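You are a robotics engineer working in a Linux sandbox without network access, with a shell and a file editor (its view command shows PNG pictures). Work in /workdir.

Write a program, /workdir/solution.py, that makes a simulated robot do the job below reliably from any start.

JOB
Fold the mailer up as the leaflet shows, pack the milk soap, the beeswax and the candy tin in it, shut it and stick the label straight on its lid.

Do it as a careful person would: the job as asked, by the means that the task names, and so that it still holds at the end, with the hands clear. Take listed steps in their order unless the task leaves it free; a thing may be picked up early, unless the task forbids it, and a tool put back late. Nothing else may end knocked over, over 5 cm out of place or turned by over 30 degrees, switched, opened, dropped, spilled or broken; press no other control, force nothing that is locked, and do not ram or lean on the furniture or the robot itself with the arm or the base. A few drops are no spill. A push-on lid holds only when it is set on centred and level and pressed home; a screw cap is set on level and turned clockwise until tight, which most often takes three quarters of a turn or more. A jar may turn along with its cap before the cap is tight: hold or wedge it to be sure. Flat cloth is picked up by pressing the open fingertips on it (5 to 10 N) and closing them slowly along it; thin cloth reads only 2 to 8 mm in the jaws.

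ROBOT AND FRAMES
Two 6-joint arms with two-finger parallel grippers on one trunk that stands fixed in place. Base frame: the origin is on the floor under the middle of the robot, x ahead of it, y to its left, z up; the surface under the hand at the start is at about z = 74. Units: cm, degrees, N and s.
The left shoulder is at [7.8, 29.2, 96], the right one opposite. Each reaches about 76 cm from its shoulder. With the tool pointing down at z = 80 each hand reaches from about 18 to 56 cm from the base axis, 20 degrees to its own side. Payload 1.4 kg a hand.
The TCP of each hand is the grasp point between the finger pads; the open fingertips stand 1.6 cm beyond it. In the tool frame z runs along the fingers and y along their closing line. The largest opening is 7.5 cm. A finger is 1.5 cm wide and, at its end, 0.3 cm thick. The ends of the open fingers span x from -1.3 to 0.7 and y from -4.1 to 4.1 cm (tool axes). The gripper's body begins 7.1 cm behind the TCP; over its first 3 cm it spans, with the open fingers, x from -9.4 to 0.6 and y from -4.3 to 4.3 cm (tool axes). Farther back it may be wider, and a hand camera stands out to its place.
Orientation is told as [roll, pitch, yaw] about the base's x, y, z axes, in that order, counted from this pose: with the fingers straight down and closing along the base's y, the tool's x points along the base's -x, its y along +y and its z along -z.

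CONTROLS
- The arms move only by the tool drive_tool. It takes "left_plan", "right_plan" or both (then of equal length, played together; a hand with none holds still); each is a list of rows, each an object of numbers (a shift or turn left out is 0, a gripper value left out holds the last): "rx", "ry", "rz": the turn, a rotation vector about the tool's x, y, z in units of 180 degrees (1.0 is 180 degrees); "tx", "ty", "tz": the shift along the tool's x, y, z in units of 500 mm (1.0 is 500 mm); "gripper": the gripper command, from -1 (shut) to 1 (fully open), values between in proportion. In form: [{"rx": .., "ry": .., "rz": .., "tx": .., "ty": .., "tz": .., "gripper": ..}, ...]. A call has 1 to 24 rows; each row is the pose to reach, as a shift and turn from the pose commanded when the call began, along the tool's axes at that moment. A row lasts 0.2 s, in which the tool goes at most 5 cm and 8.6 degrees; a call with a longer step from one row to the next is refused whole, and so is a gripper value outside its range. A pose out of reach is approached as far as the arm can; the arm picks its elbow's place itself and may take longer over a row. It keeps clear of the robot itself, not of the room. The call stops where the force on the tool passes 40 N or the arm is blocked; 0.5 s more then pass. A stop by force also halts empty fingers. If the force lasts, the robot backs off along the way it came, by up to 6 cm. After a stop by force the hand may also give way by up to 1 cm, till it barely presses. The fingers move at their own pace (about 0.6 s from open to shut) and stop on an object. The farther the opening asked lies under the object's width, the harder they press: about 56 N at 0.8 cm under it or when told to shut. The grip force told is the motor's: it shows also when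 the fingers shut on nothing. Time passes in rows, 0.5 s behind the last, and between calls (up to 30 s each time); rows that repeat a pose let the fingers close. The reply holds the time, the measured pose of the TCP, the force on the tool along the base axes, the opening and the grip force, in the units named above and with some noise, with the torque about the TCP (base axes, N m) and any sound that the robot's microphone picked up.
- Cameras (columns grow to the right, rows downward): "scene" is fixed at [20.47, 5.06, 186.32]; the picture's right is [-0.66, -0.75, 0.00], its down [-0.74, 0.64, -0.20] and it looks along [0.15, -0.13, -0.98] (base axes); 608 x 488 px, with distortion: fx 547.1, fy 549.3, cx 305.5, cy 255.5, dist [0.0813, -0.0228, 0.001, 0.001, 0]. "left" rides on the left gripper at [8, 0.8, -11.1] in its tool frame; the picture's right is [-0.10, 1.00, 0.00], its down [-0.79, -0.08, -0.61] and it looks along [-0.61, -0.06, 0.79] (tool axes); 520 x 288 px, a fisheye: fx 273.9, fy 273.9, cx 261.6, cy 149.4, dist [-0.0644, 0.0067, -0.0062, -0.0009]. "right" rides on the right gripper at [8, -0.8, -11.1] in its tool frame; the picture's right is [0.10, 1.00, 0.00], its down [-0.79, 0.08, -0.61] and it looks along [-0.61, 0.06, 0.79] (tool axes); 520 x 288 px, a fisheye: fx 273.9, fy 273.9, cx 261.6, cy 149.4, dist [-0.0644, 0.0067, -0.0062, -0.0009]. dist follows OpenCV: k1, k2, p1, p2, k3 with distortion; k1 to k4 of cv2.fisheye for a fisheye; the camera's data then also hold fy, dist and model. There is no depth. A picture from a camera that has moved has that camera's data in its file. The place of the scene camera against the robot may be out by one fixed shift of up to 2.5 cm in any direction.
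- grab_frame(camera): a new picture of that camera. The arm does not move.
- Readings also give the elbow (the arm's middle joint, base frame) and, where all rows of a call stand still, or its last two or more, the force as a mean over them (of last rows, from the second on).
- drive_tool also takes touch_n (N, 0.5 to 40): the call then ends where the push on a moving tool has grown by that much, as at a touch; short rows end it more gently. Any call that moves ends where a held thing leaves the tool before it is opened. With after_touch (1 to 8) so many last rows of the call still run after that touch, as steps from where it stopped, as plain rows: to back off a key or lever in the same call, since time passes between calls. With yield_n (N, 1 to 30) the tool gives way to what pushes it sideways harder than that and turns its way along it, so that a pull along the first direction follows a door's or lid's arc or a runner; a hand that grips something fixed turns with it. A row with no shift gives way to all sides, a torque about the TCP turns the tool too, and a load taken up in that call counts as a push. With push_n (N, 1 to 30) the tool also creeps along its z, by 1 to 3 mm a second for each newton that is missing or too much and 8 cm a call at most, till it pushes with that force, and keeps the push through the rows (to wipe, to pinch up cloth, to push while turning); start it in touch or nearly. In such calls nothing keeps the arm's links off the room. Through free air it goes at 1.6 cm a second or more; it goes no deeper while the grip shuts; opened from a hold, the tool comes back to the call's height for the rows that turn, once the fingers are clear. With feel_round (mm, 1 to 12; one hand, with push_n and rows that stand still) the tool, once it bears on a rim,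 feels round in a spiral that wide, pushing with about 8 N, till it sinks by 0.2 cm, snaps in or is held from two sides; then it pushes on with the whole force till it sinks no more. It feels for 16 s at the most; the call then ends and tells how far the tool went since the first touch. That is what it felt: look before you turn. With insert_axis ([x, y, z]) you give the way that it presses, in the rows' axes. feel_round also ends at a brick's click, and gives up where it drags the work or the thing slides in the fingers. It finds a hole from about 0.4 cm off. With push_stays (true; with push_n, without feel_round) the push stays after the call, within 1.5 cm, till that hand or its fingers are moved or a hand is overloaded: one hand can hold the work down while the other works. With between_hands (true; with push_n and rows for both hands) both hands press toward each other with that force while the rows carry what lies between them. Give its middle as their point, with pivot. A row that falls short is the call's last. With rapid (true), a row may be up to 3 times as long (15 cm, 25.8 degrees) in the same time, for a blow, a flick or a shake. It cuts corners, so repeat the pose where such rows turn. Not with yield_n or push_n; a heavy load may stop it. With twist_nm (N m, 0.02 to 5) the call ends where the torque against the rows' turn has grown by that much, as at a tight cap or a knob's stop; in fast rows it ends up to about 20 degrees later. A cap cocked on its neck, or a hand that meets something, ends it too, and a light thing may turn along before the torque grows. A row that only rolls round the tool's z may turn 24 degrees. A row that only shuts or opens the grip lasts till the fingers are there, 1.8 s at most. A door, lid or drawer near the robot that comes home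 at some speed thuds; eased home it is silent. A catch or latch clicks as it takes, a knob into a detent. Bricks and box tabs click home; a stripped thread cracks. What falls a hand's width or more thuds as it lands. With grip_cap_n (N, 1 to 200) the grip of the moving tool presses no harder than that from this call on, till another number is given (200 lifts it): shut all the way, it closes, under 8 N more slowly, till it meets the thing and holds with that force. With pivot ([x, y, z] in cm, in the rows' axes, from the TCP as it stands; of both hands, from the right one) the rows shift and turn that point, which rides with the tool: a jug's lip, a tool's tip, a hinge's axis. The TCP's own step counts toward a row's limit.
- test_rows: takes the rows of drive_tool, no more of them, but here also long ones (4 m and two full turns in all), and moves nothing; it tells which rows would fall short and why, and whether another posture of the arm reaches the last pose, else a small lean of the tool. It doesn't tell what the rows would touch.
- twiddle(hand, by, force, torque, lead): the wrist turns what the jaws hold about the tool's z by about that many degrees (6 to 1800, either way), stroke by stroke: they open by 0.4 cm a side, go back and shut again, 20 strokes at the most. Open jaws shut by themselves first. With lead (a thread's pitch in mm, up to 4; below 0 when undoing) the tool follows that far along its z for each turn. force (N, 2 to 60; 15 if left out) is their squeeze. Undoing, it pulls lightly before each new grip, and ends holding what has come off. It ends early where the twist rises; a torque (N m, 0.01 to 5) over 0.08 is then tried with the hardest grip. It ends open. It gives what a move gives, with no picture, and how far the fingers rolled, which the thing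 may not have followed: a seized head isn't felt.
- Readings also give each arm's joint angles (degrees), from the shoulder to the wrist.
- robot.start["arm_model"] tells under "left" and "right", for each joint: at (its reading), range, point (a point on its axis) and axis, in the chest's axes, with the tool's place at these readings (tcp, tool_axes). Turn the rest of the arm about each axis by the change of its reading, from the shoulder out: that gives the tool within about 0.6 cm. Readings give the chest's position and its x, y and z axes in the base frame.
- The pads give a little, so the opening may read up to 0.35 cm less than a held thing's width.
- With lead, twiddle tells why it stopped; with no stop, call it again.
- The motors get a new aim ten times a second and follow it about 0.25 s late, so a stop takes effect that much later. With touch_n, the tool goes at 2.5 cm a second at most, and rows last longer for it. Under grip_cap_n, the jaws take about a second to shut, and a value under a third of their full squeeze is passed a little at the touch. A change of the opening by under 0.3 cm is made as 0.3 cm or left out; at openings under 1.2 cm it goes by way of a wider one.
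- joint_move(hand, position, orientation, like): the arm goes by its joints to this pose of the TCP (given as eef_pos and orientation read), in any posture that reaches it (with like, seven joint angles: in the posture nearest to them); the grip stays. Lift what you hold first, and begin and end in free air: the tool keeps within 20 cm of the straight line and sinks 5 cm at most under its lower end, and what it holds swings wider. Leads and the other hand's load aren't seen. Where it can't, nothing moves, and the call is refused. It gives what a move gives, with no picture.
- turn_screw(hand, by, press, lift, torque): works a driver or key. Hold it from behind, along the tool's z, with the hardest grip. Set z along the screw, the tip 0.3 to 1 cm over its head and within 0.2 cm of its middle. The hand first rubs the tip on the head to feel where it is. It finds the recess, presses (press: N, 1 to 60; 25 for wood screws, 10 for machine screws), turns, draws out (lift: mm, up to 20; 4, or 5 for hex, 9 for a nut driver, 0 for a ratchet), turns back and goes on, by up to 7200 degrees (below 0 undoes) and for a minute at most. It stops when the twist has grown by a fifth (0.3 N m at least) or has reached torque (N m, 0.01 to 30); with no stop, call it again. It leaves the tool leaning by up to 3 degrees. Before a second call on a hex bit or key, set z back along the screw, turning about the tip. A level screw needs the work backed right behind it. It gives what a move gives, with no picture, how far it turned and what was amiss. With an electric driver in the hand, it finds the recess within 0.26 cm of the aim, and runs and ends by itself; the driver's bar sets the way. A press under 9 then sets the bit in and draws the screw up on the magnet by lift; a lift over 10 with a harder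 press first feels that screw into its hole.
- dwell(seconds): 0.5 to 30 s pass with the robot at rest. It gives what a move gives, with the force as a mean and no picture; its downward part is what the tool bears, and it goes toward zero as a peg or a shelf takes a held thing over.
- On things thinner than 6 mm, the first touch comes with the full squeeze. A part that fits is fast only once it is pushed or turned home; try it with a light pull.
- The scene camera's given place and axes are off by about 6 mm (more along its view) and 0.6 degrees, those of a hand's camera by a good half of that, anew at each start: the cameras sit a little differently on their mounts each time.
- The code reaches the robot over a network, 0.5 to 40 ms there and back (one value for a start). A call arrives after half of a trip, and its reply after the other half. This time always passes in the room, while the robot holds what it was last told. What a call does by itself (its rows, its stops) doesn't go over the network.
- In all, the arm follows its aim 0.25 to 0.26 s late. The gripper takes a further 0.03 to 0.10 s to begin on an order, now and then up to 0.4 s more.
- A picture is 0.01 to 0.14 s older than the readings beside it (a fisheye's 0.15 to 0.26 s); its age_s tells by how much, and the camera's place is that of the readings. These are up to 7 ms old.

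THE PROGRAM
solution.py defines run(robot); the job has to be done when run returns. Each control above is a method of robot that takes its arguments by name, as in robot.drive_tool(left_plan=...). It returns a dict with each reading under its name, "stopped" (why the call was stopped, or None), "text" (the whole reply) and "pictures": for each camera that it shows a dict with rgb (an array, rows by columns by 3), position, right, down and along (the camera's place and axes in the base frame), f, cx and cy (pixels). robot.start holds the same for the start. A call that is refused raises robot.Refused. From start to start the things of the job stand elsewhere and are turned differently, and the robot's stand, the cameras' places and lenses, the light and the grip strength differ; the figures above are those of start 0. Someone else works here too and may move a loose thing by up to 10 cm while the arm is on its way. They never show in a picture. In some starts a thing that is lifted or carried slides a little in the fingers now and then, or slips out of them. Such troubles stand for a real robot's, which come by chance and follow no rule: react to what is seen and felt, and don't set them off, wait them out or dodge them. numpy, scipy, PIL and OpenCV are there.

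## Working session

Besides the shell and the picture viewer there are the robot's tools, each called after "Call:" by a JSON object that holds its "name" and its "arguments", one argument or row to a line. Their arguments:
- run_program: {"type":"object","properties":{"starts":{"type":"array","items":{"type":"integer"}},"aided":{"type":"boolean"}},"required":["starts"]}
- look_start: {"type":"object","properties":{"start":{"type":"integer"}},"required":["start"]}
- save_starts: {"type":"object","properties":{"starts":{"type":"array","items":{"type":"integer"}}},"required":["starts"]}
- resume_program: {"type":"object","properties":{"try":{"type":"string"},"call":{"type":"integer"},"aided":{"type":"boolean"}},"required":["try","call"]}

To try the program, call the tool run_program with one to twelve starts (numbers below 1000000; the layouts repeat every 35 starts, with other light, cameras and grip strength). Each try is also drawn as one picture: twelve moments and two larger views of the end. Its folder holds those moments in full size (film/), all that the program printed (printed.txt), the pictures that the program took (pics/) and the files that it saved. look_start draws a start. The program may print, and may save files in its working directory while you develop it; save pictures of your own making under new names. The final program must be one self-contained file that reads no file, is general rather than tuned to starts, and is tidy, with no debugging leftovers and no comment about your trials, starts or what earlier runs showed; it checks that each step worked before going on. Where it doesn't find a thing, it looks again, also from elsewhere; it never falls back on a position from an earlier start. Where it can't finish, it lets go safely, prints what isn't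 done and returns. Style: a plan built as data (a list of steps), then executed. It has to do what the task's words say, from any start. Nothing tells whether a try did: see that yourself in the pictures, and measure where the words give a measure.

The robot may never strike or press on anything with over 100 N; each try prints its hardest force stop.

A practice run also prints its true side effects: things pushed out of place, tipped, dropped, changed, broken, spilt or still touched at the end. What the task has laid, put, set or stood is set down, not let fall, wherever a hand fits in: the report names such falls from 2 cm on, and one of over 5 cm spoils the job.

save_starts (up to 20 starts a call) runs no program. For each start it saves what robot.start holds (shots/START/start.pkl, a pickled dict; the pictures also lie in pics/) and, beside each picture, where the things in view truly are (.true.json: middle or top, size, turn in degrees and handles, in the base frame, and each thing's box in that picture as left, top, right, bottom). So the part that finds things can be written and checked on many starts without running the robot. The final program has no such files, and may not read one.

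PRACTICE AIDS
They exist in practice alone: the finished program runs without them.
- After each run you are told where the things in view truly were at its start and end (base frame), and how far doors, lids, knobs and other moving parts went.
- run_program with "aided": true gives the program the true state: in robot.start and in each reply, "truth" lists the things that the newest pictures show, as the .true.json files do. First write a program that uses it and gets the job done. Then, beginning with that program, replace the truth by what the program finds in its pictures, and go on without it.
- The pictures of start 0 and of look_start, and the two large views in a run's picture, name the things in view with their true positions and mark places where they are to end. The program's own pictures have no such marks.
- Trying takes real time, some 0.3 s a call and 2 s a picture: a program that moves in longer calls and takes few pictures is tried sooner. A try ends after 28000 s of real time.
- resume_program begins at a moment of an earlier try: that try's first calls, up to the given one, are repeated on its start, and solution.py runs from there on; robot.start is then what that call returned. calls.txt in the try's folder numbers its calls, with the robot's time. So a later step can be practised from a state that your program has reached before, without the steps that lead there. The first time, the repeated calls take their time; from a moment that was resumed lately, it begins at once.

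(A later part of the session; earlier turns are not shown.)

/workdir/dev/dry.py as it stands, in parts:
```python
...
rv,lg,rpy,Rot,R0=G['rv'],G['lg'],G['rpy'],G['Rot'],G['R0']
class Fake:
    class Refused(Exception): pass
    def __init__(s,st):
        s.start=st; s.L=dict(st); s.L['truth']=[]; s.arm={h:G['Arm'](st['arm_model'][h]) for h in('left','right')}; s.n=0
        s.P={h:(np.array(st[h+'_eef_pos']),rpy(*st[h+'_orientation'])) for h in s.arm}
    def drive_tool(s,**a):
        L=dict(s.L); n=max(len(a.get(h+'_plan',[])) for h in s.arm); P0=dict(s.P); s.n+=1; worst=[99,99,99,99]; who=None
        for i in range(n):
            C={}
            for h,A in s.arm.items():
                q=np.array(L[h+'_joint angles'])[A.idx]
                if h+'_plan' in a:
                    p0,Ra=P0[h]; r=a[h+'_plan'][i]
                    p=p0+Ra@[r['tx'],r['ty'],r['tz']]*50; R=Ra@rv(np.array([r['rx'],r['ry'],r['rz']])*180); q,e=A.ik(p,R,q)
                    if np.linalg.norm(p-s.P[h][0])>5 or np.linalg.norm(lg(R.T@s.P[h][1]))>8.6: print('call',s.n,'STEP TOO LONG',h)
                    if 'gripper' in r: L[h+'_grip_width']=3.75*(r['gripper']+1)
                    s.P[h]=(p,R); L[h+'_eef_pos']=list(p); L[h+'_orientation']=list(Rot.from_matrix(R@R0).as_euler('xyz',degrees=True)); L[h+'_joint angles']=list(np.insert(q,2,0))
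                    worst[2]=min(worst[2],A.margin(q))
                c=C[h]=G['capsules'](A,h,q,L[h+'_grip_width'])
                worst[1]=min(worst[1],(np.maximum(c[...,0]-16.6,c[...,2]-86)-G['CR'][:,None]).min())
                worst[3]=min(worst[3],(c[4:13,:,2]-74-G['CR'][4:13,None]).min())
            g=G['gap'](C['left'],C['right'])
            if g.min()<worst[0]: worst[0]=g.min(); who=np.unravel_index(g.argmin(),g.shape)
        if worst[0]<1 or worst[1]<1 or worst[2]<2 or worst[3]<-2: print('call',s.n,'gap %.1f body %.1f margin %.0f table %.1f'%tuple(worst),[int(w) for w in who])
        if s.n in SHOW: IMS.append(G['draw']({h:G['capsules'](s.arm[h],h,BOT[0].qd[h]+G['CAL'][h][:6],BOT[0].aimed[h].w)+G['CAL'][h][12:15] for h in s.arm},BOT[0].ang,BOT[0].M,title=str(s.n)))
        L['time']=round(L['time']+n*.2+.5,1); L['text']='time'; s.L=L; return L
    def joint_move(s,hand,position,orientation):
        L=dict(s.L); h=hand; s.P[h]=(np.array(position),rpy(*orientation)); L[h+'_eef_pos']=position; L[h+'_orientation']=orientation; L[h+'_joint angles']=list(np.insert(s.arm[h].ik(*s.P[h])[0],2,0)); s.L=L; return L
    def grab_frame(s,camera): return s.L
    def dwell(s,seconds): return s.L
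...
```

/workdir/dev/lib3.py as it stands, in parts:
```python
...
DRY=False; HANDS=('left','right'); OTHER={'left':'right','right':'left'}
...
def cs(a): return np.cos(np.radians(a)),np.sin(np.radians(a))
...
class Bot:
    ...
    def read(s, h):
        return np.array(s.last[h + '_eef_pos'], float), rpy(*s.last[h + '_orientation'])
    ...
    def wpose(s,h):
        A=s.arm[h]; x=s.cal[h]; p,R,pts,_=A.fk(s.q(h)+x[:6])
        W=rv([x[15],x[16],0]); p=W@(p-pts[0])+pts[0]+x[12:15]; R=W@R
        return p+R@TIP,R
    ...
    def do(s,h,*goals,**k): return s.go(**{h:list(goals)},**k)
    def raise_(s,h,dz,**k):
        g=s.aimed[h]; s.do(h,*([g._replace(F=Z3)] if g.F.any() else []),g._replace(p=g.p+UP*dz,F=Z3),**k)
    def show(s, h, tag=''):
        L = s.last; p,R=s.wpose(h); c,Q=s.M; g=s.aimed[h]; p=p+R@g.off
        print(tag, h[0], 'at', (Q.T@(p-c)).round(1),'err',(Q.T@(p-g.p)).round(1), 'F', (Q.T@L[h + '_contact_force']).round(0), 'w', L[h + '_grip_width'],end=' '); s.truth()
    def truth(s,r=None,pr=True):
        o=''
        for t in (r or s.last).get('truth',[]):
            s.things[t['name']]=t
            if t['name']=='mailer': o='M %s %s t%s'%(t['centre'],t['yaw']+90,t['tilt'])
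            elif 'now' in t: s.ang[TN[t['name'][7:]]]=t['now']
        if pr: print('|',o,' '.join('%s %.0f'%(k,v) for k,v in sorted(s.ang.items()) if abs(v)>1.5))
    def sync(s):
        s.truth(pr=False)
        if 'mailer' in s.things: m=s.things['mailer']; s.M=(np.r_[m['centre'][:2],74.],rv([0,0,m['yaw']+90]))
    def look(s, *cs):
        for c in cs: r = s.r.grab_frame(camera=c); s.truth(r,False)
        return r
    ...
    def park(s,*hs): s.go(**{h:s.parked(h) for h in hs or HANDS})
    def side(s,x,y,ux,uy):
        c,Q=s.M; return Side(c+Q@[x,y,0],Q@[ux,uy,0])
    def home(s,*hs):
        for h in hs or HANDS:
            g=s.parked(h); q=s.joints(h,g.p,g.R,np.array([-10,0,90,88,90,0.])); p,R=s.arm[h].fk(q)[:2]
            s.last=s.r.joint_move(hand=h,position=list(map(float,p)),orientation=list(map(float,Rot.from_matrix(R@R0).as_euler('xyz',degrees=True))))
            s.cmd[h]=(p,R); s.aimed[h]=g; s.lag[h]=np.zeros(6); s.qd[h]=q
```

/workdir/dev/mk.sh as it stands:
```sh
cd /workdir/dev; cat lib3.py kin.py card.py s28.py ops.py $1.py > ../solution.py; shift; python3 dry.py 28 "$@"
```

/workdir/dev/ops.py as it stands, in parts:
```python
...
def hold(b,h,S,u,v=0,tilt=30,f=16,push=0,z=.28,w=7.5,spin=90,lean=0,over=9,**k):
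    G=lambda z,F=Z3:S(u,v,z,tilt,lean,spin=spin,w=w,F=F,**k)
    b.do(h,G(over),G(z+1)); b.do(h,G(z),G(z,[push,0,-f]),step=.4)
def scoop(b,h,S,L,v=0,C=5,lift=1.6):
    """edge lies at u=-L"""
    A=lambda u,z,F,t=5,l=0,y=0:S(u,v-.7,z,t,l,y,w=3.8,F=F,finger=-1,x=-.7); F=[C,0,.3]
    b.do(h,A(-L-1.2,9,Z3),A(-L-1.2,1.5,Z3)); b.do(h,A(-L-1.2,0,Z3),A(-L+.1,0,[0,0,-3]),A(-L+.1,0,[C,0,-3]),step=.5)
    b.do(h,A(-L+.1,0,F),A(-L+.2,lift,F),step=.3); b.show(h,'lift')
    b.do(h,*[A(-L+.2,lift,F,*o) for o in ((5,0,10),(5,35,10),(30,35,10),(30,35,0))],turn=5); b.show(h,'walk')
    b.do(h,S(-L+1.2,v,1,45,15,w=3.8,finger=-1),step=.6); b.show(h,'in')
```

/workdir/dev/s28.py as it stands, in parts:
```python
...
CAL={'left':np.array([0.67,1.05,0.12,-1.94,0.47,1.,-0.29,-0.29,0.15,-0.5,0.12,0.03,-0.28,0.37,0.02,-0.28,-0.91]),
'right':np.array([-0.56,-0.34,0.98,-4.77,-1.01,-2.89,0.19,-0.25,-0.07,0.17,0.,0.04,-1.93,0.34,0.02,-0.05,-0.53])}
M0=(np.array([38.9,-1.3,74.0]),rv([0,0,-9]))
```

View /workdir/dev/v.jpg

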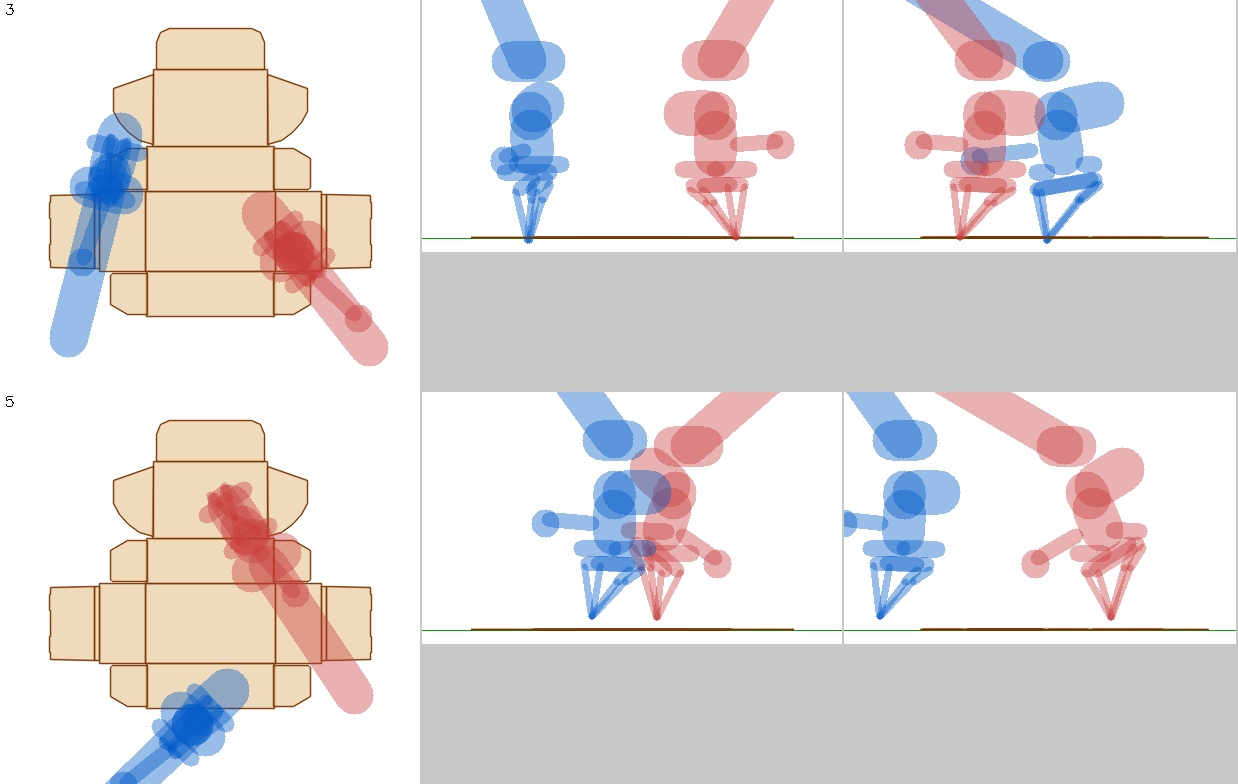

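Call:
{"name": "run_program", "arguments": {
  "starts": [28],
  "aided": true
}}

```text
start 28: the program ran to its end; ended at 57 s after 31 calls; force stops 0; side effects: none; picture: runs/025_start28/film.png
truly, at the start (base frame, cm): mailer middle [38.9, -1.3, 74.1], turned -99.0 degrees; milk soap middle [42.3, 24.6, 75.0], turned -20.0 degrees; mailer inside top [39.3, -1.3, 74.3], turned -99.0 degrees; beeswax middle [56.7, 21.8, 74.8], turned -180.0 degrees; candy tin middle [59.3, 37.0, 74.9], turned -98.0 degrees; label middle [55.8, -31.3, 81.5], turned -74.0 degrees; mailer right inner wall middle [35.9, -20.8, 74.1], turned to 0.0 degrees (shut 90.0, open 0.0); mailer right wall top middle [36.5, -17.3, 74.1], turned to 0.0 degrees (shut 90.0, open 0.0); mailer right outer wall middle [37.0, -13.7, 74.1], turned to -0.0 degrees (shut 90.0, open 0.0); label feeder middle [59.4, -30.2, 77.7], turned -74.0 degrees; mailer right front ear middle [28.5, -11.3, 74.1], turned to -0.0 degrees (shut 90.0, open 0.0); mailer right back ear middle [45.8, -14.0, 74.1], turned to 0.0 degrees (shut 90.0, open 0.0)
truly, at the end (base frame, cm): mailer middle [37.9, -1.3, 74.1], turned -5.0 degrees; milk soap middle [32.9, 31.8, 75.0], turned -58.0 degrees; mailer inside top [38.0, -0.9, 74.3], turned -5.0 degrees; beeswax middle [56.2, 25.0, 74.8], turned 166.0 degrees; candy tin middle [59.3, 37.0, 74.9], turned -98.0 degrees; label middle [55.8, -31.3, 81.5], turned -74.0 degrees; mailer tuck flap middle [40.0, 24.7, 74.2], turned to 0.0 degrees (shut 90.0, open 0.0); mailer left lid wing middle [28.8, 17.2, 74.2], turned to 0.1 degrees (shut 90.0, open 0.0); mailer lid middle [39.3, 16.3, 74.2], turned to 0.1 degrees (shut 90.0, open 0.0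); label feeder middle [59.4, -30.2, 77.7], turned -74.0 degrees; mailer left front ear middle [25.8, -9.1, 74.2], turned to 0.0 degrees (shut 90.0, open 0.0); mailer left back ear middle [27.2, 8.4, 74.2], turned to 0.0 degrees (shut 90.0, open 0.0); mailer front wall middle [37.2, -10.1, 74.2], turned to 0.9 degrees (shut 90.0, open 0.0); mailer right lid wing middle [49.9, 15.5, 74.2], turned to 0.0 degrees (shut 90.0, open 0.0); mailer back wall middle [38.6, 7.6, 74.1], turned to -0.0 degrees (shut 90.0, open 0.0); mailer right front ear middle [48.7, -10.9, 74.2], turned to 0.2 degrees (shut 90.0, open 0.0)
truly, parts that move: mailer right inner wall turns from 90 (shut) to 0 (open) degrees: 0 at the start, 0 to 0 on the way, 0 at the end; mailer right wall top turns from 90 (shut) to 0 (open) degrees: 0 at the start, 0 to 0.1 on the way, 0.1 at the end; mailer right outer wall turns from 90 (shut) to 0 (open) degrees: -0 at the start, -0 to -0 on the way, 0 at the end; mailer right front ear turns from 90 (shut) to 0 (open) degrees: -0 at the start, -0 to 0.3 on the way, 0.2 at the end; mailer right back ear turns from 90 (shut) to 0 (open) degrees: 0 at the start, 0 to 0 on the way, 0 at the end; mailer left inner wall turns from 90 (shut) to 0 (open) degrees: 0 at the start, 0 to 0 on the way, 0 at the end; mailer left front ear turns from 90 (shut) to 0 (open) degrees: -0 at the start, -0 to -0 on the way, 0 at the end; mailer left wall top turns from 90 (shut) to 0 (open) degrees: 0 at the start, 0 to 0.1 on the way, 0.1 at the end
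in l at [ 6.7 14.6 -0.1] err [ 0.4 -0.2 -0.1] F [2. 2. 3.] w 0.0 | M [38.9, -1.3, 74.1] -9.0 t0 
in r at [ -7.2 -14.8  -0.1] err [-0.9 -0.  -0.1] F [-1. -4.  4.] w 0.0 | M [38.9, -1.3, 74.1] -9.0 t0 
turned l at [-16.2   5.6  -0.2] err [ 0.5  0.6 -0.2] F [-2.  3.  4.] w 0.0 | M [37.5, -1.1, 74.2] 84.0 t0 
turned r at [13.2 -4.7  0.5] err [-1.3 -2.   0.5] F [-0. -5. 10.] w 0.0 | M [37.5, -1.1, 74.2] 84.0 t0 
lift r at [-11.7   2.5   1.3] err [ 0.2  0.2 -0.3] F [-5. -0. -1.] w 3.86 | M [37.9, -1.2, 74.5] 85.0 t4 back 4
walk r at [-9.3  2.   3.4] err [ 2.6 -0.3  1.8] F [ 0. -0. -2.] w 3.81 | M [37.9, -1.2, 74.2] 85.0 t0 
in r at [-11.1   3.1   0.9] err [-0.2  0.1 -0.1] F [1. 2. 1.] w 3.81 | M [37.9, -1.2, 74.2] 85.0 t0 
 r at [-10.3   3.1   1.2] err [-0.2  0.1 -0.1] F [0. 3. 0.] w 3.81 | M [37.9, -1.2, 74.2] 85.0 t0 
free r at [-10.3   3.1   1.2] err [-0.2  0.1 -0.1] F [-1.  1.  1.] w 3.81 | M [37.9, -1.2, 74.2] 85.0 t0 
held r at [-10.3   3.1   1.2] err [-0.2  0.1 -0.1] F [0. 1. 0.] w 3.81 | M [37.9, -1.2, 74.1] 85.0 t0 
30 r at [-8.7  2.9  3.4] err [ 0.9 -0.1  1.1] F [-0. -1. -2.] w 3.81 | M [37.9, -1.2, 74.1] 85.0 t0 
60 r at [-6.8  2.8  4.7] err [ 1.2 -0.2  0.9] F [-1.  2. -2.] w 3.81 | M [37.9, -1.2, 74.1] 85.0 t0 
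90 r at [-4.5  2.8  5.6] err [ 1.3 -0.2  0.6] F [-1.  2. -0.] w 3.81 | M [37.9, -1.2, 74.1] 85.0 t0 
| M [37.9, -1.2, 74.1] 85.0 t0 
105 r at [-3.7  2.9  5.4] err [ 0.8 -0.1  0.3] F [-4.  3.  1.] w 3.81 | M [37.9, -1.2, 74.1] 85.0 t0 
| M [37.9, -1.2, 74.1] 85.0 t0 
120 r at [-3.8  3.1  4.6] err [-0.6  0.1  0.1] F [-8.  3.  3.] w 3.78 | M [37.9, -1.2, 74.1] 85.0 t0 
| M [37.9, -1.2, 74.1] 85.0 t0 
| M [37.9, -1.3, 74.1] 85.0 t0
```

```bash
cd /workdir; cat dev/e14.py; head -12 runs/025_start28/calls.txt; sed -n 1,200p runs/023_start28/printed.txt | cut -c1-170 | head -40
```

```text
def run(robot):
    b=Bot(robot,CAL,M0); b.park(); b.look('scene')
    RL=aim(-90,30,90)
    # push along +y; tool x (camera) toward -x; corner A = slanted side (+x)
    def ori(t,roll,yaw): return rv([0,0,yaw])@rv([t,0,0])@rv([0,-roll,0])@aim(0,0,180)
    def P(y,z,R,F=Z3,u=-.7):
        sg=np.sign(R[1,1]); return (np.array([.7,y,z])-R@[u,-sg*1.9,0],R,F)
    def rep(tag):
        b.truth(pr=False); p,Q=b.pose('right'); sg=-np.sign(Q[1,1])*1.9; F=b.M[1].T@b.last['right_contact_force']
        print(tag,'A',(p+Q@[-.7,sg,0])[1:],'B',(p+Q@[.7,sg,0])[1:],'edge',on(b.ang,'inR',0,-22.8,-.14)[1:],[b.ang[k] for k in('outR','topR','inR')],'F',F[1:])
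        return b.ang['topR']<1.5 and b.last['truth']
    R=ori(5,0,0)
    b.go(left=([0,0,12],RL),right=P(-25,10,R),g={'left':1,'right':0})
    b.go(left=([0,0,1],RL)); b.go(step=.4,left=[([0,0,.28],RL),([0,0,.28],RL,[0,-2,-22])])
    b.go(right=P(-24,3,R)); b.go(step=.6,right=P(-24,0,R)); C=5
    b.go(step=0.5,right=[P(-22.5,0,R,[0,0,-3]),P(-22.5,0,R,[0,C,-3])])
    F=[0,C,.3]
    b.go(step=.3,right=[P(-22.5,0,R,F),P(-22.4,1.6,R,F)]); rep('up')
    for o in ((5,0,10),(5,15,10),(5,35,10),(15,35,10),(30,35,10),(30,35,0),(30,35,-10)):
        R=ori(*o); b.go(turn=4,right=P(-22.4,1.6,R,F))
        if rep(o): return
    R=ori(40,25,0)
    for y,z in ((-22,2),(-21,3),(-19.5,4),(-18,5),(-16,5.5),(-14,6)):
        b.go(step=.5,right=P(y,z,R,[0,2,0])); rep((y,z))
    b.look('right')
    b.go(right=P(-26,5,R)); b.truth(); b.last=robot.dwell(seconds=10); b.truth()
1 1.4 s drive_tool
2 1.4 s grab_frame
3 4.3 s drive_tool
4 6.6 s drive_tool
5 12.0 s drive_tool
6 13.5 s drive_tool
7 14.4 s drive_tool
8 16.1 s drive_tool
9 18.7 s drive_tool
10 20.8 s drive_tool
11 22.1 s drive_tool
12 24.2 s drive_tool
up A [-22.37   1.49] B [-22.37   1.49] edge [-22.72   1.55] [3.6, 3.2, 2.9] F [-4.41 -1.5 ]
(5, 0, 10) A [-22.33   1.67] B [-22.57   1.67] edge [-22.67   1.8 ] [3.6, 4.3, 4.0] F [-6.42  1.2 ]
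(5, 15, 10) A [-22.32   1.66] B [-22.51   1.3 ] edge [-22.67   1.79] [3.3, 4.6, 4.2] F [-5.3 -0.5]
(5, 35, 10) A [-22.34   1.71] B [-22.46   0.92] edge [-22.67   1.82] [3.3, 4.7, 4.4] F [-4.65 -0.7 ]
(15, 35, 10) A [-22.32   1.77] B [-22.3   1. ] edge [-22.66   1.84] [3.3, 4.8, 4.5] F [-4.3  1.3]
(30, 35, 10) A [-22.35   1.57] B [-22.15   0.88] edge [-22.69   1.61] [2.3, 4.8, 4.5] F [-4.62  1.6 ]
(30, 35, 0) A [-21.54   1.9 ] B [-21.15   1.22] edge [-22.44   3.05] [7.7, 5.7, 5.3] F [-2.21  0.1 ]
(30, 35, -10) A [-21.34   2.3 ] B [-20.75   1.61] edge [-22.19   3.85] [9.3, 7.8, 7.2] F [-4.17  0.7 ]
(-22, 2) A [-21.57   2.01] B [-21.2    1.57] edge [-22.44   3.05] [8.1, 5.3, 4.9] F [ 0.55 -0.1 ]
(-21, 3) A [-20.61   2.96] B [-20.24   2.51] edge [-22.03   4.39] [12.3, 7.3, 6.5] F [-1.77 -1.2 ]
(-19.5, 4) A [-19.66   3.69] B [-19.27   3.24] edge [-21.41   5.61] [14.1, 11.4, 10.6] F [-1.6 -0.8]
(-18, 5) A [-17.67   5.01] B [-17.3    4.57] edge [-20.23   7.74] [25.3, 10.8, 9.9] F [-1.03 -2.5 ]
(-16, 5.5) A [-15.94   5.51] B [-15.57   5.06] edge [-19.18   9.24] [36.9, 7.1, 5.9] F [-0.69 -1.  ]
(-14, 6) A [-13.83   5.96] B [-13.46   5.51] edge [-17.3   10.99] [52.5, 2.2, 1.4] F [-2.33 -2.  ]
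    T: M [38.9, -1.3, 74.1] -99.0 t0 inR 1 outR 22 topR 1
    T: M [38.9, -1.3, 74.1] -99.0 t0 inR 1 outR 22 topR 1
```

```bash
cd /workdir && cat > dev/e17.py <<'E'
def trial(b,h,S,L,seq,v=3,C=5,lift=1.6,t0=5,Fz=.3,tag=''):
    A=lambda u,z,F,t=t0,l=0,y=0:S(u,v-.7,z,t,l,y,w=3.8,F=F,finger=-1,x=-.7); F=[C,0,Fz]
    def rep(o):
        b.truth(pr=False); p,R=b.wpose(h); g=b.aimed[h]; a=S.B.T@(p+R@g.off-S.o); m=b.things['mailer']
        ez=17.75*np.sin(np.radians(b.ang['back']))+6.45*np.sin(np.radians(b.ang['front']))
        print('  ',o,'A',(a+[L,.7-v,0]).round(2),'edge z %.2f'%ez,'F',(S.B.T@b.last[h+'_contact_force']).round(0),m['centre'][:2],m['yaw']); return ez
    print(tag,'C',C,'lift',lift)
    b.do(h,A(-L-1.2,4,Z3),A(-L-1.2,1.5,Z3)); b.do(h,A(-L-1.2,0,Z3),A(-L+.1,0,[0,0,-3]),A(-L+.1,0,[C,0,-3]),step=.5); rep('touch')
    b.do(h,A(-L+.1,0,F),A(-L+.2,lift,F),step=.3); rep('lift')
    for o in seq:
        b.do(h,A(-L+.2,lift,F,*o),turn=5)
        if rep(o)<.3: break
    b.do(h,A(-L-2,lift+.5,Z3,*o),step=1.5)
def run(robot):
    b=Bot(robot,CAL,M0); b.home(); b.look('scene'); b.sync(); b.truth()
    S=b.side(-5.65,0,1,0); H=b.side(0,0,-1,0); v=3
    hold(b,'left',H,-10,v,push=2)
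    std=((5,0,10),(5,18,10),(5,35,10),(18,35,10),(30,35,10),(30,35,0))
    trial(b,'right',S,6.45,std)
    trial(b,'right',S,6.45,std,C=8)
    trial(b,'right',S,6.45,std,C=8,lift=1.1,t0=0)
    trial(b,'right',S,6.45,((5,0,5),(12,12,8),(20,25,10),(30,35,10),(30,35,0)),C=6,lift=1.2)
    b.raise_('right',8); b.raise_('left',10); b.park()
E
sh dev/mk.sh e17
```

```text
call 1 UNREACHABLE left 0.3 [ 20.83  35.    77.56  86.06 100.31 109.31]
call 1 UNREACHABLE left 18.6 [ 34.21  65.87  22.94  86.06 101.88 119.  ]
call 1 UNREACHABLE left 24.8 [ 42.72  67.69  33.16  77.41 103.66 119.  ]
call 1 gap 23.0 body 9.9 margin 0 table 18.6 [8, 15]
call 2 gap 20.5 body 10.3 margin 0 table 8.8 [8, 15]
call 3 UNREACHABLE left 25.4 [ 41.21  77.32  33.16  76.42  95.44 119.  ]
call 3 gap 25.2 body 10.3 margin 0 table 1.1 [8, 15]
call 4 gap -4.0 body 6.3 margin 13 table 1.1 [12, 10]
call 5 gap -1.1 body 6.3 margin 48 table 1.1 [12, 10]Traceback (most recent call last):
  File "/workdir/dev/dry.py", line 42, in <module>
    f=Fake(pickle.load(open(f'/workdir/shots/{sys.argv[1]}/start.pkl','rb'))); G['run'](f); print('dry ok, unreachable rows',seen[0],'time',f.L['time'],'calls',f.n)
                                                                               ~~~~~~~~^^^
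  File "<string>", line 217, in run
  File "<string>", line 206, in trial
  File "<string>", line 202, in rep
KeyError: 'mailer'
```

Call:
{"name": "resume_program", "arguments": {
  "try": "025_start28",
  "call": 7,
  "aided": true
}}

```text
start 28: the program ran to its end; ended at 71 s after 36 calls; force stops 0; side effects: none; picture: runs/026_start28/film.png
truly, at the start (base frame, cm): mailer middle [38.9, -1.3, 74.1], turned -99.0 degrees; milk soap middle [42.3, 24.6, 75.0], turned -20.0 degrees; mailer inside top [39.3, -1.3, 74.3], turned -99.0 degrees; beeswax middle [56.7, 21.8, 74.8], turned -180.0 degrees; candy tin middle [59.3, 37.0, 74.9], turned -98.0 degrees; label middle [55.8, -31.3, 81.5], turned -74.0 degrees; mailer right inner wall middle [35.9, -20.8, 74.1], turned to 0.0 degrees (shut 90.0, open 0.0); mailer right wall top middle [36.5, -17.3, 74.1], turned to 0.0 degrees (shut 90.0, open 0.0); mailer right outer wall middle [37.0, -13.7, 74.1], turned to -0.0 degrees (shut 90.0, open 0.0); label feeder middle [59.4, -30.2, 77.7], turned -74.0 degrees; mailer right front ear middle [28.5, -11.3, 74.1], turned to -0.0 degrees (shut 90.0, open 0.0); mailer right back ear middle [45.8, -14.0, 74.1], turned to 0.0 degrees (shut 90.0, open 0.0)
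truly, at the end (base frame, cm): mailer middle [37.9, -1.2, 74.2], turned -4.0 degrees; milk soap middle [32.9, 31.8, 75.0], turned -58.0 degrees; mailer inside top [37.9, -0.8, 74.3], turned -4.0 degrees; beeswax middle [56.2, 25.0, 74.8], turned 166.0 degrees; candy tin middle [59.3, 37.0, 74.9], turned -98.0 degrees; label middle [55.8, -31.3, 81.5], turned -74.0 degrees; mailer tuck flap middle [39.9, 24.8, 74.2], turned to 0.0 degrees (shut 90.0, open 0.0); mailer left lid wing middle [28.7, 17.3, 74.2], turned to 0.1 degrees (shut 90.0, open 0.0); mailer lid middle [39.3, 16.4, 74.2], turned to 0.1 degrees (shut 90.0, open 0.0); label feeder middle [59.4, -30.2, 77.7], turned -74.0 degrees; mailer left back ear middle [27.1, 8.5, 74.2], turned to 0.1 degrees (shut 90.0, open 0.0); mailer left front ear middle [25.7, -9.0, 74.2], turned to 0.0 degrees (shut 90.0, open 0.0); mailer front wall middle [37.2, -10.0, 74.2], turned to 1.0 degrees (shut 90.0, open 0.0); mailer right lid wing middle [49.8, 15.6, 74.2], turned to 0.0 degrees (shut 90.0, open 0.0); mailer back wall middle [38.6, 7.7, 74.2], turned to -0.0 degrees (shut 90.0, open 0.0); mailer right front ear middle [48.7, -10.8, 74.2], turned to 0.2 degrees (shut 90.0, open 0.0)
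truly, parts that move: mailer right inner wall turns from 90 (shut) to 0 (open) degrees: 0 at the start, 0 to 0 on the way, 0 at the end; mailer right wall top turns from 90 (shut) to 0 (open) degrees: 0 at the start, 0 to 0.1 on the way, 0.1 at the end; mailer right outer wall turns from 90 (shut) to 0 (open) degrees: -0 at the start, -0 to -0 on the way, 0 at the end; mailer right front ear turns from 90 (shut) to 0 (open) degrees: -0 at the start, -0 to 0.3 on the way, 0.2 at the end; mailer right back ear turns from 90 (shut) to 0 (open) degrees: 0 at the start, 0 to 0 on the way, 0 at the end; mailer left inner wall turns from 90 (shut) to 0 (open) degrees: 0 at the start, 0 to 0 on the way, 0 at the end; mailer left front ear turns from 90 (shut) to 0 (open) degrees: -0 at the start, -0 to -0 on the way, 0 at the end; mailer left wall top turns from 90 (shut) to 0 (open) degrees: 0 at the start, 0 to 0.1 on the way, 0.1 at the end
| M [37.9, -1.2, 74.2] 85.0 t0 
 C 5 lift 1.6
   touch A [ 0.32  0.15 -0.06] edge z -0.00 F [-4.  0.  4.] [37.9, -1.2] -5.0
   lift A [0.39 0.13 1.39] edge z 1.44 F [-5.  0. -1.] [37.9, -1.2] -5.0
   (5, 0, 10) A [0.4  0.17 1.57] edge z 1.61 F [-6.  0. -0.] [37.9, -1.2] -5.0
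   (5, 18, 10) A [0.41 0.16 1.54] edge z 1.59 F [-3. -2. -1.] [37.9, -1.2] -5.0
   (5, 35, 10) A [ 3.68 -1.15  3.35] edge z 0.10 F [ 1. -1. -1.] [37.9, -1.2] -5.0
 C 8 lift 1.6
   touch A [ 0.43  0.14 -0.07] edge z -0.00 F [-10.   4.   5.] [37.9, -1.2] -5.0
   lift A [0.52 0.11 1.38] edge z 1.44 F [-8.  1. -1.] [37.9, -1.2] -5.0
   (5, 0, 10) A [0.54 0.14 1.76] edge z 1.80 F [-9.  1.  0.] [37.9, -1.1] -5.0
   (5, 18, 10) A [0.55 0.12 1.71] edge z 1.78 F [-6. -2. -1.] [37.9, -1.1] -5.0
   (5, 35, 10) A [ 4.63 -0.91  3.31] edge z 0.06 F [ 1.  0. -2.] [37.9, -1.2] -5.0
 C 8 lift 1.1
   touch A [ 2.89 -0.21  0.24] edge z -0.00 F [-4.  1.  2.] [37.9, -1.2] -5.0
   lift A [ 5.13 -1.28  1.77] edge z -0.00 F [-1. -0. -0.] [37.9, -1.2] -5.0
   (5, 0, 10) A [ 4.96 -1.34  2.06] edge z -0.00 F [ 1. -3. -1.] [37.9, -1.2] -5.0
 C 6 lift 1.2
   touch A [ 0.32  0.11 -0.07] edge z -0.00 F [-8.  4.  3.] [37.9, -1.2] -5.0
   lift A [0.4  0.1  0.93] edge z 0.97 F [-5. -0. -2.] [37.9, -1.2] -4.0
   (5, 0, 5) A [0.4  0.1  1.07] edge z 1.11 F [-5.  0. -0.] [37.9, -1.2] -4.0
   (12, 12, 8) A [0.39 0.12 1.21] edge z 1.23 F [-3. -2. -1.] [37.9, -1.2] -4.0
   (20, 25, 10) A [0.37 0.15 1.22] edge z 1.20 F [-4. -2. -0.] [37.9, -1.2] -4.0
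   (30, 35, 10) A [0.33 0.21 1.2 ] edge z 1.13 F [-4.  0.  1.] [37.9, -1.2] -4.0
   (30, 35, 0) A [0.96 0.26 1.46] edge z 2.36 F [-4. -1. -3.] [37.9, -1.1] -4.0
```

```bash
cd /workdir && python3 - <<'E'
s=open('dev/dry.py').read()
s=s.replace("s.L['truth']=[];","s.L['truth']=[dict(name='mailer',centre=[MD[0],MD[1],74.1],yaw=MD[2]-90,tilt=0)] if MD else [];").replace("class Fake:","import os; MD=eval(os.environ.get('MD','None'))\nclass Fake:")
open('dev/dry.py','w').write(s)
E
cat > dev/e18.py <<'E'
def trial(b,h,S,L,seq,v=3,C=5,lift=1.3,o0=(7,0,8),Fz=.3,e=(0,0,0),dx=0,turn=5,du=0):
    A=lambda u,z,F,o=o0:S(u+du,v-.7,z,*(np.array(o)+e),w=3.8,F=F,finger=-1,x=-.7+dx); F=[C,0,Fz]; out=[]
    def rep():
        b.truth(pr=False); p,R=b.wpose(h); g=b.aimed[h]; a=S.B.T@(p+R@g.off-S.o)
        ez=17.75*np.sin(np.radians(b.ang['back']))+6.45*np.sin(np.radians(b.ang['front']))
        out.append('u%.1f z%.1f d%.2f'%(a[0]+L,a[2],ez-a[2])); return ez
    b.do(h,A(-L-1.2,3,Z3),A(-L-1.2,1.2,Z3)); b.do(h,A(-L-1.2,0,Z3),A(-L-1.2,0,[0,0,-4]),A(-L+.1,0,[0,0,-4]),A(-L+.1,0,[C,0,-4]),A(-L+.1,0,F),A(-L+.2,lift,F),step=.4); rep()
    for o in seq:
        b.do(h,A(-L+.2,lift,F,o),turn=turn); ez=rep()
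        if ez<.3: break
    print('OK  ' if ez>.5 else 'FAIL',seq,C,lift,e,dx,du,'|',' | '.join(out))
    b.do(h,A(-L-2.5,lift+.5,Z3,o),step=1.5)
def run(robot):
    b=Bot(robot,CAL,M0); b.home(); b.look('scene'); b.sync(); b.truth()
    S=b.side(-5.65,0,1,0); H=b.side(0,0,-1,0); v=3
    hold(b,'left',H,-10,v,push=2)
    p1=((20,20,8),(35,22,-3)); p2=((35,25,0),); p3=((15,12,10),(25,15,5),(38,15,-8))
    T=lambda *a,**k:trial(b,'right',S,6.45,*a,**k)
    for p in (p1,p2,p3):
        T(p); T(p,e=(-3,0,-4)); T(p,e=(4,4,4)); T(p,dx=.5,du=-.4); T(p,dx=-.5,C=3.5); T(p,C=8,turn=8,e=(0,-4,0))
    b.raise_('right',8); b.raise_('left',10); b.park()
E
MD=37.9,-1.2,85 sh dev/mk.sh e18
```

```text
dry ok, unreachable rows 0 time 157.9 calls 77
```

Call:
{"name": "resume_program", "arguments": {
  "try": "025_start28",
  "call": 7,
  "aided": true
}}

```text
start 28: the program ran to its end; ended at 202 s after 95 calls; force stops 0; side effects: none; picture: runs/027_start28/film.png
truly, at the start (base frame, cm): mailer middle [38.9, -1.3, 74.1], turned -99.0 degrees; milk soap middle [42.3, 24.6, 75.0], turned -20.0 degrees; mailer inside top [39.3, -1.3, 74.3], turned -99.0 degrees; beeswax middle [56.7, 21.8, 74.8], turned -180.0 degrees; candy tin middle [59.3, 37.0, 74.9], turned -98.0 degrees; label middle [55.8, -31.3, 81.5], turned -74.0 degrees; mailer right inner wall middle [35.9, -20.8, 74.1], turned to 0.0 degrees (shut 90.0, open 0.0); mailer right wall top middle [36.5, -17.3, 74.1], turned to 0.0 degrees (shut 90.0, open 0.0); mailer right outer wall middle [37.0, -13.7, 74.1], turned to -0.0 degrees (shut 90.0, open 0.0); label feeder middle [59.4, -30.2, 77.7], turned -74.0 degrees; mailer right front ear middle [28.5, -11.3, 74.1], turned to -0.0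 degrees (shut 90.0, open 0.0); mailer right back ear middle [45.8, -14.0, 74.1], turned to 0.0 degrees (shut 90.0, open 0.0)
truly, at the end (base frame, cm): mailer middle [38.0, -1.1, 74.2], turned -4.0 degrees; milk soap middle [32.9, 31.9, 75.0], turned -58.0 degrees; mailer inside top [38.0, -0.7, 74.3], turned -4.0 degrees; beeswax middle [56.2, 25.0, 74.8], turned 166.0 degrees; candy tin middle [59.3, 37.0, 74.9], turned -98.0 degrees; label middle [55.8, -31.3, 81.5], turned -74.0 degrees; mailer tuck flap middle [39.8, 24.8, 74.2], turned to 0.0 degrees (shut 90.0, open 0.0); mailer left lid wing middle [28.6, 17.2, 74.2], turned to 0.1 degrees (shut 90.0, open 0.0); mailer lid middle [39.2, 16.5, 74.2], turned to 0.2 degrees (shut 90.0, open 0.0); label feeder middle [59.4, -30.2, 77.7], turned -74.0 degrees; mailer left back ear middle [27.1, 8.4, 74.2], turned to 0.1 degrees (shut 90.0, open 0.0); mailer left front ear middle [25.9, -9.1, 74.2], turned to -0.0 degrees (shut 90.0, open 0.0); mailer front wall middle [37.4, -10.0, 74.2], turned to 0.7 degrees (shut 90.0, open 0.0); mailer right lid wing middle [49.8, 15.8, 74.2], turned to 0.0 degrees (shut 90.0, open 0.0); mailer back wall middle [38.6, 7.8, 74.2], turned to -0.0 degrees (shut 90.0, open 0.0)
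truly, parts that move: mailer right inner wall turns from 90 (shut) to 0 (open) degrees: 0 at the start, 0 to 0 on the way, 0 at the end; mailer right wall top turns from 90 (shut) to 0 (open) degrees: 0 at the start, 0 to 0.1 on the way, 0.1 at the end; mailer right outer wall turns from 90 (shut) to 0 (open) degrees: -0 at the start, -0 to -0 on the way, 0 at the end; mailer right front ear turns from 90 (shut) to 0 (open) degrees: -0 at the start, -0 to 0.3 on the way, 0.2 at the end; mailer right back ear turns from 90 (shut) to 0 (open) degrees: 0 at the start, 0 to 0 on the way, 0 at the end; mailer left back ear turns from 90 (shut) to 0 (open) degrees: 0 at the start, 0 to 0.1 on the way, 0.1 at the end; mailer left wall top turns from 90 (shut) to 0 (open) degrees: 0.1 at the start, 0.1 to 0.1 on the way, 0.1 at the end; mailer left outer wall turns from 90 (shut) to 0 (open) degrees: 0 at the start, 0 to 0.4 on the way, 0.2 at the end
| M [37.9, -1.2, 74.2] 85.0 t0 
OK   ((20, 20, 8), (35, 22, -3)) 5 1.3 (0, 0, 0) 0 0 | u0.4 z1.1 d0.02 | u0.4 z1.3 d-0.00 | u0.7 z1.6 d0.69
FAIL ((20, 20, 8), (35, 22, -3)) 5 1.3 (-3, 0, -4) 0 0 | u0.4 z1.1 d-0.07 | u3.1 z2.7 d-2.60
OK   ((20, 20, 8), (35, 22, -3)) 5 1.3 (4, 4, 4) 0 0 | u0.4 z1.2 d0.02 | u0.4 z1.4 d-0.02 | u1.0 z1.8 d0.74
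OK   ((20, 20, 8), (35, 22, -3)) 5 1.3 (0, 0, 0) 0.5 -0.4 | u0.3 z1.0 d0.05 | u0.4 z1.6 d0.12 | u0.6 z1.7 d0.47
OK   ((20, 20, 8), (35, 22, -3)) 3.5 1.3 (0, 0, 0) -0.5 0 | u0.4 z1.2 d0.06 | u0.3 z1.3 d-0.00 | u0.3 z1.3 d0.34
OK   ((20, 20, 8), (35, 22, -3)) 8 1.3 (0, -4, 0) 0 0 | u0.5 z1.0 d0.01 | u0.5 z1.3 d-0.05 | u1.8 z2.2 d1.49
OK   ((35, 25, 0),) 5 1.3 (0, 0, 0) 0 0 | u0.4 z1.1 d0.02 | u0.6 z1.5 d0.46
OK   ((35, 25, 0),) 5 1.3 (-3, 0, -4) 0 0 | u0.4 z1.2 d0.01 | u-0.0 z1.2 d-0.46
OK   ((35, 25, 0),) 5 1.3 (4, 4, 4) 0 0 | u0.4 z1.2 d0.01 | u1.0 z1.8 d0.74
OK   ((35, 25, 0),) 5 1.3 (0, 0, 0) 0.5 -0.4 | u0.3 z1.2 d0.08 | u0.5 z1.9 d0.25
OK   ((35, 25, 0),) 3.5 1.3 (0, 0, 0) -0.5 0 | u0.4 z1.1 d0.06 | u0.4 z1.3 d0.22
OK   ((35, 25, 0),) 8 1.3 (0, -4, 0) 0 0 | u0.6 z1.2 d0.02 | u1.8 z2.2 d1.35
OK   ((15, 12, 10), (25, 15, 5), (38, 15, -8)) 5 1.3 (0, 0, 0) 0 0 | u0.4 z1.1 d0.07 | u0.4 z1.3 d0.10 | u0.4 z1.2 d0.10 | u1.0 z1.7 d1.04
OK   ((15, 12, 10), (25, 15, 5), (38, 15, -8)) 5 1.3 (-3, 0, -4) 0 0 | u0.4 z1.1 d0.03 | u0.4 z1.2 d-0.03 | u0.3 z1.2 d-0.05 | u0.7 z1.7 d0.82
FAIL ((15, 12, 10), (25, 15, 5), (38, 15, -8)) 5 1.3 (4, 4, 4) 0 0 | u0.4 z1.1 d0.01 | u2.0 z2.0 d-1.84
OK   ((15, 12, 10), (25, 15, 5), (38, 15, -8)) 5 1.3 (0, 0, 0) 0.5 -0.4 | u0.3 z1.0 d0.04 | u0.3 z1.3 d0.14 | u0.4 z1.6 d0.10 | u0.6 z1.9 d0.42
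OK   ((15, 12, 10), (25, 15, 5), (38, 15, -8)) 3.5 1.3 (0, 0, 0) -0.5 0 | u0.4 z1.2 d0.07 | u0.4 z1.3 d-0.05 | u0.3 z1.2 d-0.10 | u0.4 z1.4 d0.49
OK   ((15, 12, 10), (25, 15, 5), (38, 15, -8)) 8 1.3 (0, -4, 0) 0 0 | u0.5 z1.1 d0.03 | u0.5 z1.4 d0.08 | u0.8 z1.6 d0.62 | u2.2 z2.6 d1.70
```

```bash
cd /workdir; python3 - <<'E'
s=open('dev/ops.py').read()
s=s[:s.index('def scoop')]+'''def scoop(b,h,S,L,v=0,C=5,lift=1.3):
    """edge lies at u=-L"""
    A=lambda u,z,F,o=(7,0,8):S(u-L,v-.7,z,*o,w=3.8,F=F,finger=-1,x=-.7); F=[C,0,.3]
    b.do(h,A(-1.2,9,Z3))
    for n in range(3):
        b.do(h,A(-1.2,3,Z3),A(-1.2,1.2,Z3)); b.do(h,A(-1.2,0,Z3),A(-1.2,0,[0,0,-4]),A(.1,0,[0,0,-4]),A(.1,0,[C,0,-4]),A(.1,0,F),A(.2,lift,F),step=.4); p0=b.wpose(h); p0=p0[0]+p0[1]@b.aimed[h].off
        b.do(h,A(.2,lift,F,(38,23,-2)),turn=5); p=b.wpose(h); d=(p[0]+p[1]@b.aimed[h].off-p0)@S.B[:,0]; b.show(h,'walk %.1f'%d)
        if d<1.4 or DRY: break
        b.do(h,A(-2,3,Z3))
    b.do(h,S(-L+1.5,v,1.2,48,10,w=3.8,finger=-1),step=.6); b.show(h,'in')
'''
open('dev/ops.py','w').write(s)
E
cat > dev/e19.py <<'E'
def run(robot):
    b=Bot(robot,CAL,M0); b.home(); b.look('scene'); b.sync(); b.truth()
    S=b.side(-5.65,0,1,0); H=b.side(0,0,-1,0); v=3
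    hold(b,'left',H,-10,v,push=2)
    scoop(b,'right',S,6.45,v)
    b.raise_('left',2,step=1); b.show('right','free'); hold(b,'left',H,-3,v,35,22,2,over=2); b.show('right','held')
    for a,r,t in ((30,4.8,48),(50,4.8,45),(70,4.8,35),(90,5,30),(105,5.2,30),(120,5.2,30),(130,5.2,30)):
        c,s=cs(a); b.do('right',S(-r*c-.15*s,v,r*s,t,w=3.8,finger=-1,F=[6*s,0,6*c]),step=.8); b.show('right',a)
        if a>=70: c,s=cs(a-48); b.do('right',S(-r*c-.15*s,v,r*s,t,w=3.8,finger=-1),step=1.5); b.truth()
    b.raise_('right',8); b.raise_('left',10); b.park(); b.look('scene'); b.truth(); b.last=robot.dwell(seconds=20); b.truth()
E
MD=37.9,-1.2,85 sh dev/mk.sh e19
```

```text
dry ok, unreachable rows 0 time 45.1 calls 25
```

Call:
{"name": "resume_program", "arguments": {
  "try": "025_start28",
  "call": 7,
  "aided": true
}}

```text
start 28: the program ran to its end; ended at 83 s after 30 calls; force stops 0; side effects: none; picture: runs/028_start28/film.png
truly, at the start (base frame, cm): mailer middle [38.9, -1.3, 74.1], turned -99.0 degrees; milk soap middle [42.3, 24.6, 75.0], turned -20.0 degrees; mailer inside top [39.3, -1.3, 74.3], turned -99.0 degrees; beeswax middle [56.7, 21.8, 74.8], turned -180.0 degrees; candy tin middle [59.3, 37.0, 74.9], turned -98.0 degrees; label middle [55.8, -31.3, 81.5], turned -74.0 degrees; mailer right inner wall middle [35.9, -20.8, 74.1], turned to 0.0 degrees (shut 90.0, open 0.0); mailer right wall top middle [36.5, -17.3, 74.1], turned to 0.0 degrees (shut 90.0, open 0.0); mailer right outer wall middle [37.0, -13.7, 74.1], turned to -0.0 degrees (shut 90.0, open 0.0); label feeder middle [59.4, -30.2, 77.7], turned -74.0 degrees; mailer right front ear middle [28.5, -11.3, 74.1], turned to -0.0 degrees (shut 90.0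, open 0.0); mailer right back ear middle [45.8, -14.0, 74.1], turned to 0.0 degrees (shut 90.0, open 0.0)
truly, at the end (base frame, cm): mailer middle [37.9, -1.2, 74.2], turned -5.0 degrees; milk soap middle [32.9, 31.8, 75.0], turned -58.0 degrees; mailer inside top [38.0, -0.8, 74.3], turned -5.0 degrees; beeswax middle [56.2, 25.0, 74.8], turned 166.0 degrees; candy tin middle [59.3, 37.0, 74.9], turned -98.0 degrees; label middle [55.8, -31.3, 81.5], turned -74.0 degrees; mailer tuck flap middle [40.0, 24.7, 74.2], turned to 0.0 degrees (shut 90.0, open 0.0); mailer left lid wing middle [28.8, 17.3, 74.2], turned to 0.1 degrees (shut 90.0, open 0.0); mailer lid middle [39.3, 16.4, 74.2], turned to 0.4 degrees (shut 90.0, open 0.0); label feeder middle [59.4, -30.2, 77.7], turned -74.0 degrees; mailer left front ear middle [25.9, -7.2, 77.0], turned to 0.0 degrees (shut 90.0, open 0.0); mailer left back ear middle [27.2, 8.5, 74.2], turned to 0.0 degrees (shut 90.0, open 0.0); mailer front wall middle [37.4, -8.2, 77.1], turned to 65.3 degrees (shut 90.0, open 0.0); mailer right lid wing middle [49.9, 15.6, 74.2], turned to 0.0 degrees (shut 90.0, open 0.0); mailer back wall middle [38.6, 7.7, 74.1], turned to -0.0 degrees (shut 90.0, open 0.0); mailer right front ear middle [48.8, -9.0, 77.0], turned to 0.2 degrees (shut 90.0, open 0.0)
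truly, parts that move: mailer right inner wall turns from 90 (shut) to 0 (open) degrees: 0 at the start, 0 to 0 on the way, 0 at the end; mailer right wall top turns from 90 (shut) to 0 (open) degrees: 0 at the start, 0 to 0.1 on the way, 0.1 at the end; mailer right outer wall turns from 90 (shut) to 0 (open) degrees: -0 at the start, -0 to 0.1 on the way, 0.1 at the end; mailer right front ear turns from 90 (shut) to 0 (open) degrees: -0 at the start, -0 to 0.3 on the way, 0.2 at the end; mailer right back ear turns from 90 (shut) to 0 (open) degrees: 0 at the start, 0 to 0 on the way, 0 at the end; mailer left back ear turns from 90 (shut) to 0 (open) degrees: 0 at the start, 0 to 0 on the way, 0 at the end; mailer left wall top turns from 90 (shut) to 0 (open) degrees: 0.1 at the start, 0.1 to 0.1 on the way, 0.1 at the end; mailer left outer wall turns from 90 (shut) to 0 (open) degrees: 0 at the start, 0 to 0.7 on the way, 0.2 at the end
| M [37.9, -1.2, 74.2] 85.0 t0 
walk 0.7 r at [-11.    2.3   1.6] err [0.9 0.  0.3] F [-3. -1. -1.] w 3.84 | M [37.9, -1.1, 74.9] 85.0 t7 back 7 front 2
in r at [-10.8   3.2   0.8] err [-0.2  0.2 -0.4] F [1. 2. 0.] w 3.84 | M [37.9, -1.1, 74.7] 85.0 t5 back 5 front 2
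free r at [-10.8   3.2   0.8] err [-0.2  0.2 -0.4] F [-0.  1.  0.] w 3.84 | M [37.9, -1.1, 74.8] 85.0 t5 back 4 front 2
held r at [-10.8   3.2   0.8] err [-0.2  0.2 -0.4] F [-0.  1. -1.] w 3.84 | M [37.9, -1.2, 74.3] 85.0 t2 back 2 front 11
30 r at [-9.6  3.5  2.8] err [0.3 0.5 0.4] F [-4.  4. -1.] w 3.86 | M [37.9, -1.2, 74.3] 85.0 t1 front 32
50 r at [-8.3  3.4  4. ] err [0.6 0.4 0.3] F [-4.  1. -5.] w 3.86 | M [37.9, -1.2, 74.2] 85.0 t1 front 53
70 r at [-6.7  3.4  4.7] err [0.7 0.4 0.2] F [-4.  1. -5.] w 3.86 | M [37.9, -1.2, 74.2] 85.0 t0 front 75
| M [37.9, -1.2, 74.1] 85.0 t0 front 35
90 r at [-5.5  3.3  4.7] err [ 0.3  0.3 -0.3] F [-4.  1. -3.] w 3.86 | M [37.9, -1.2, 74.1] 85.0 t0 front 90
| M [37.9, -1.2, 74.1] 85.0 t0 front 45
105 r at [-4.1  3.1  4.7] err [ 0.4  0.1 -0.3] F [-5.  3.  0.] w 3.86 | M [37.9, -1.2, 74.1] 85.0 t0 front 107
| M [37.9, -1.2, 74.1] 85.0 t0 front 56
120 r at [-3.3  3.   3.8] err [-0.1 -0.  -0.7] F [-5. -1.  0.] w 3.86 | M [37.9, -1.2, 74.1] 85.0 t0 front 122
| M [37.9, -1.2, 74.1] 85.0 t0 front 69
130 r at [-2.7  3.2  3.3] err [-0.3  0.2 -0.7] F [-5.  3.  3.] w 3.84 | M [37.9, -1.2, 74.1] 85.0 t0 front 132
| M [37.9, -1.2, 74.1] 85.0 t0 front 77
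| M [37.9, -1.2, 74.2] 85.0 t0 front 65
| M [37.9, -1.2, 74.2] 85.0 t0 front 65
```

```bash
cd /workdir; cat > dev/e20.py <<'E'
def run(robot):
    b=Bot(robot,CAL,M0); b.home(); b.look('scene'); b.sync(); b.truth()
    S=b.side(-5.65,0,1,0); H=b.side(0,0,-1,0); v=3
    hold(b,'left',H,-4.5,v,48,20,2,w=0,spin=0)
    def P(a,f=0,r=5.2):
        c,s=cs(a); return S(-r*c-.5*s,v,r*s-.4*c,np.interp(a,[60,90,180],[50,40,30]),F=[f*s,0,f*c])
    def fold(a,wait=0):
        b.do('right',*[P(x,5) for x in np.linspace(70,a,6)],step=1.5,hold=2); b.show('right',a)
        if wait: b.last=robot.dwell(seconds=wait)
        b.do('right',*[P(x) for x in np.linspace(a,50,6)],step=2,hold=3); print('   rest',end=''); b.truth()
    b.do('right',S(-6,v,10,50)); b.do('right',P(45))
    fold(128); fold(128); fold(128,15); fold(150); fold(165); fold(178); fold(178,10)
    b.raise_('right',8); b.raise_('left',10); b.park(); b.look('scene'); b.truth()
E
MD=37.9,-1.2,85 sh dev/mk.sh e20; tail -4 runs/028_start28/calls.txt
```

```text
dry ok, unreachable rows 0 time 54.5 calls 21
34 59.1 s drive_tool
35 62.9 s drive_tool
36 62.9 s grab_frame
37 83.4 s dwell
```

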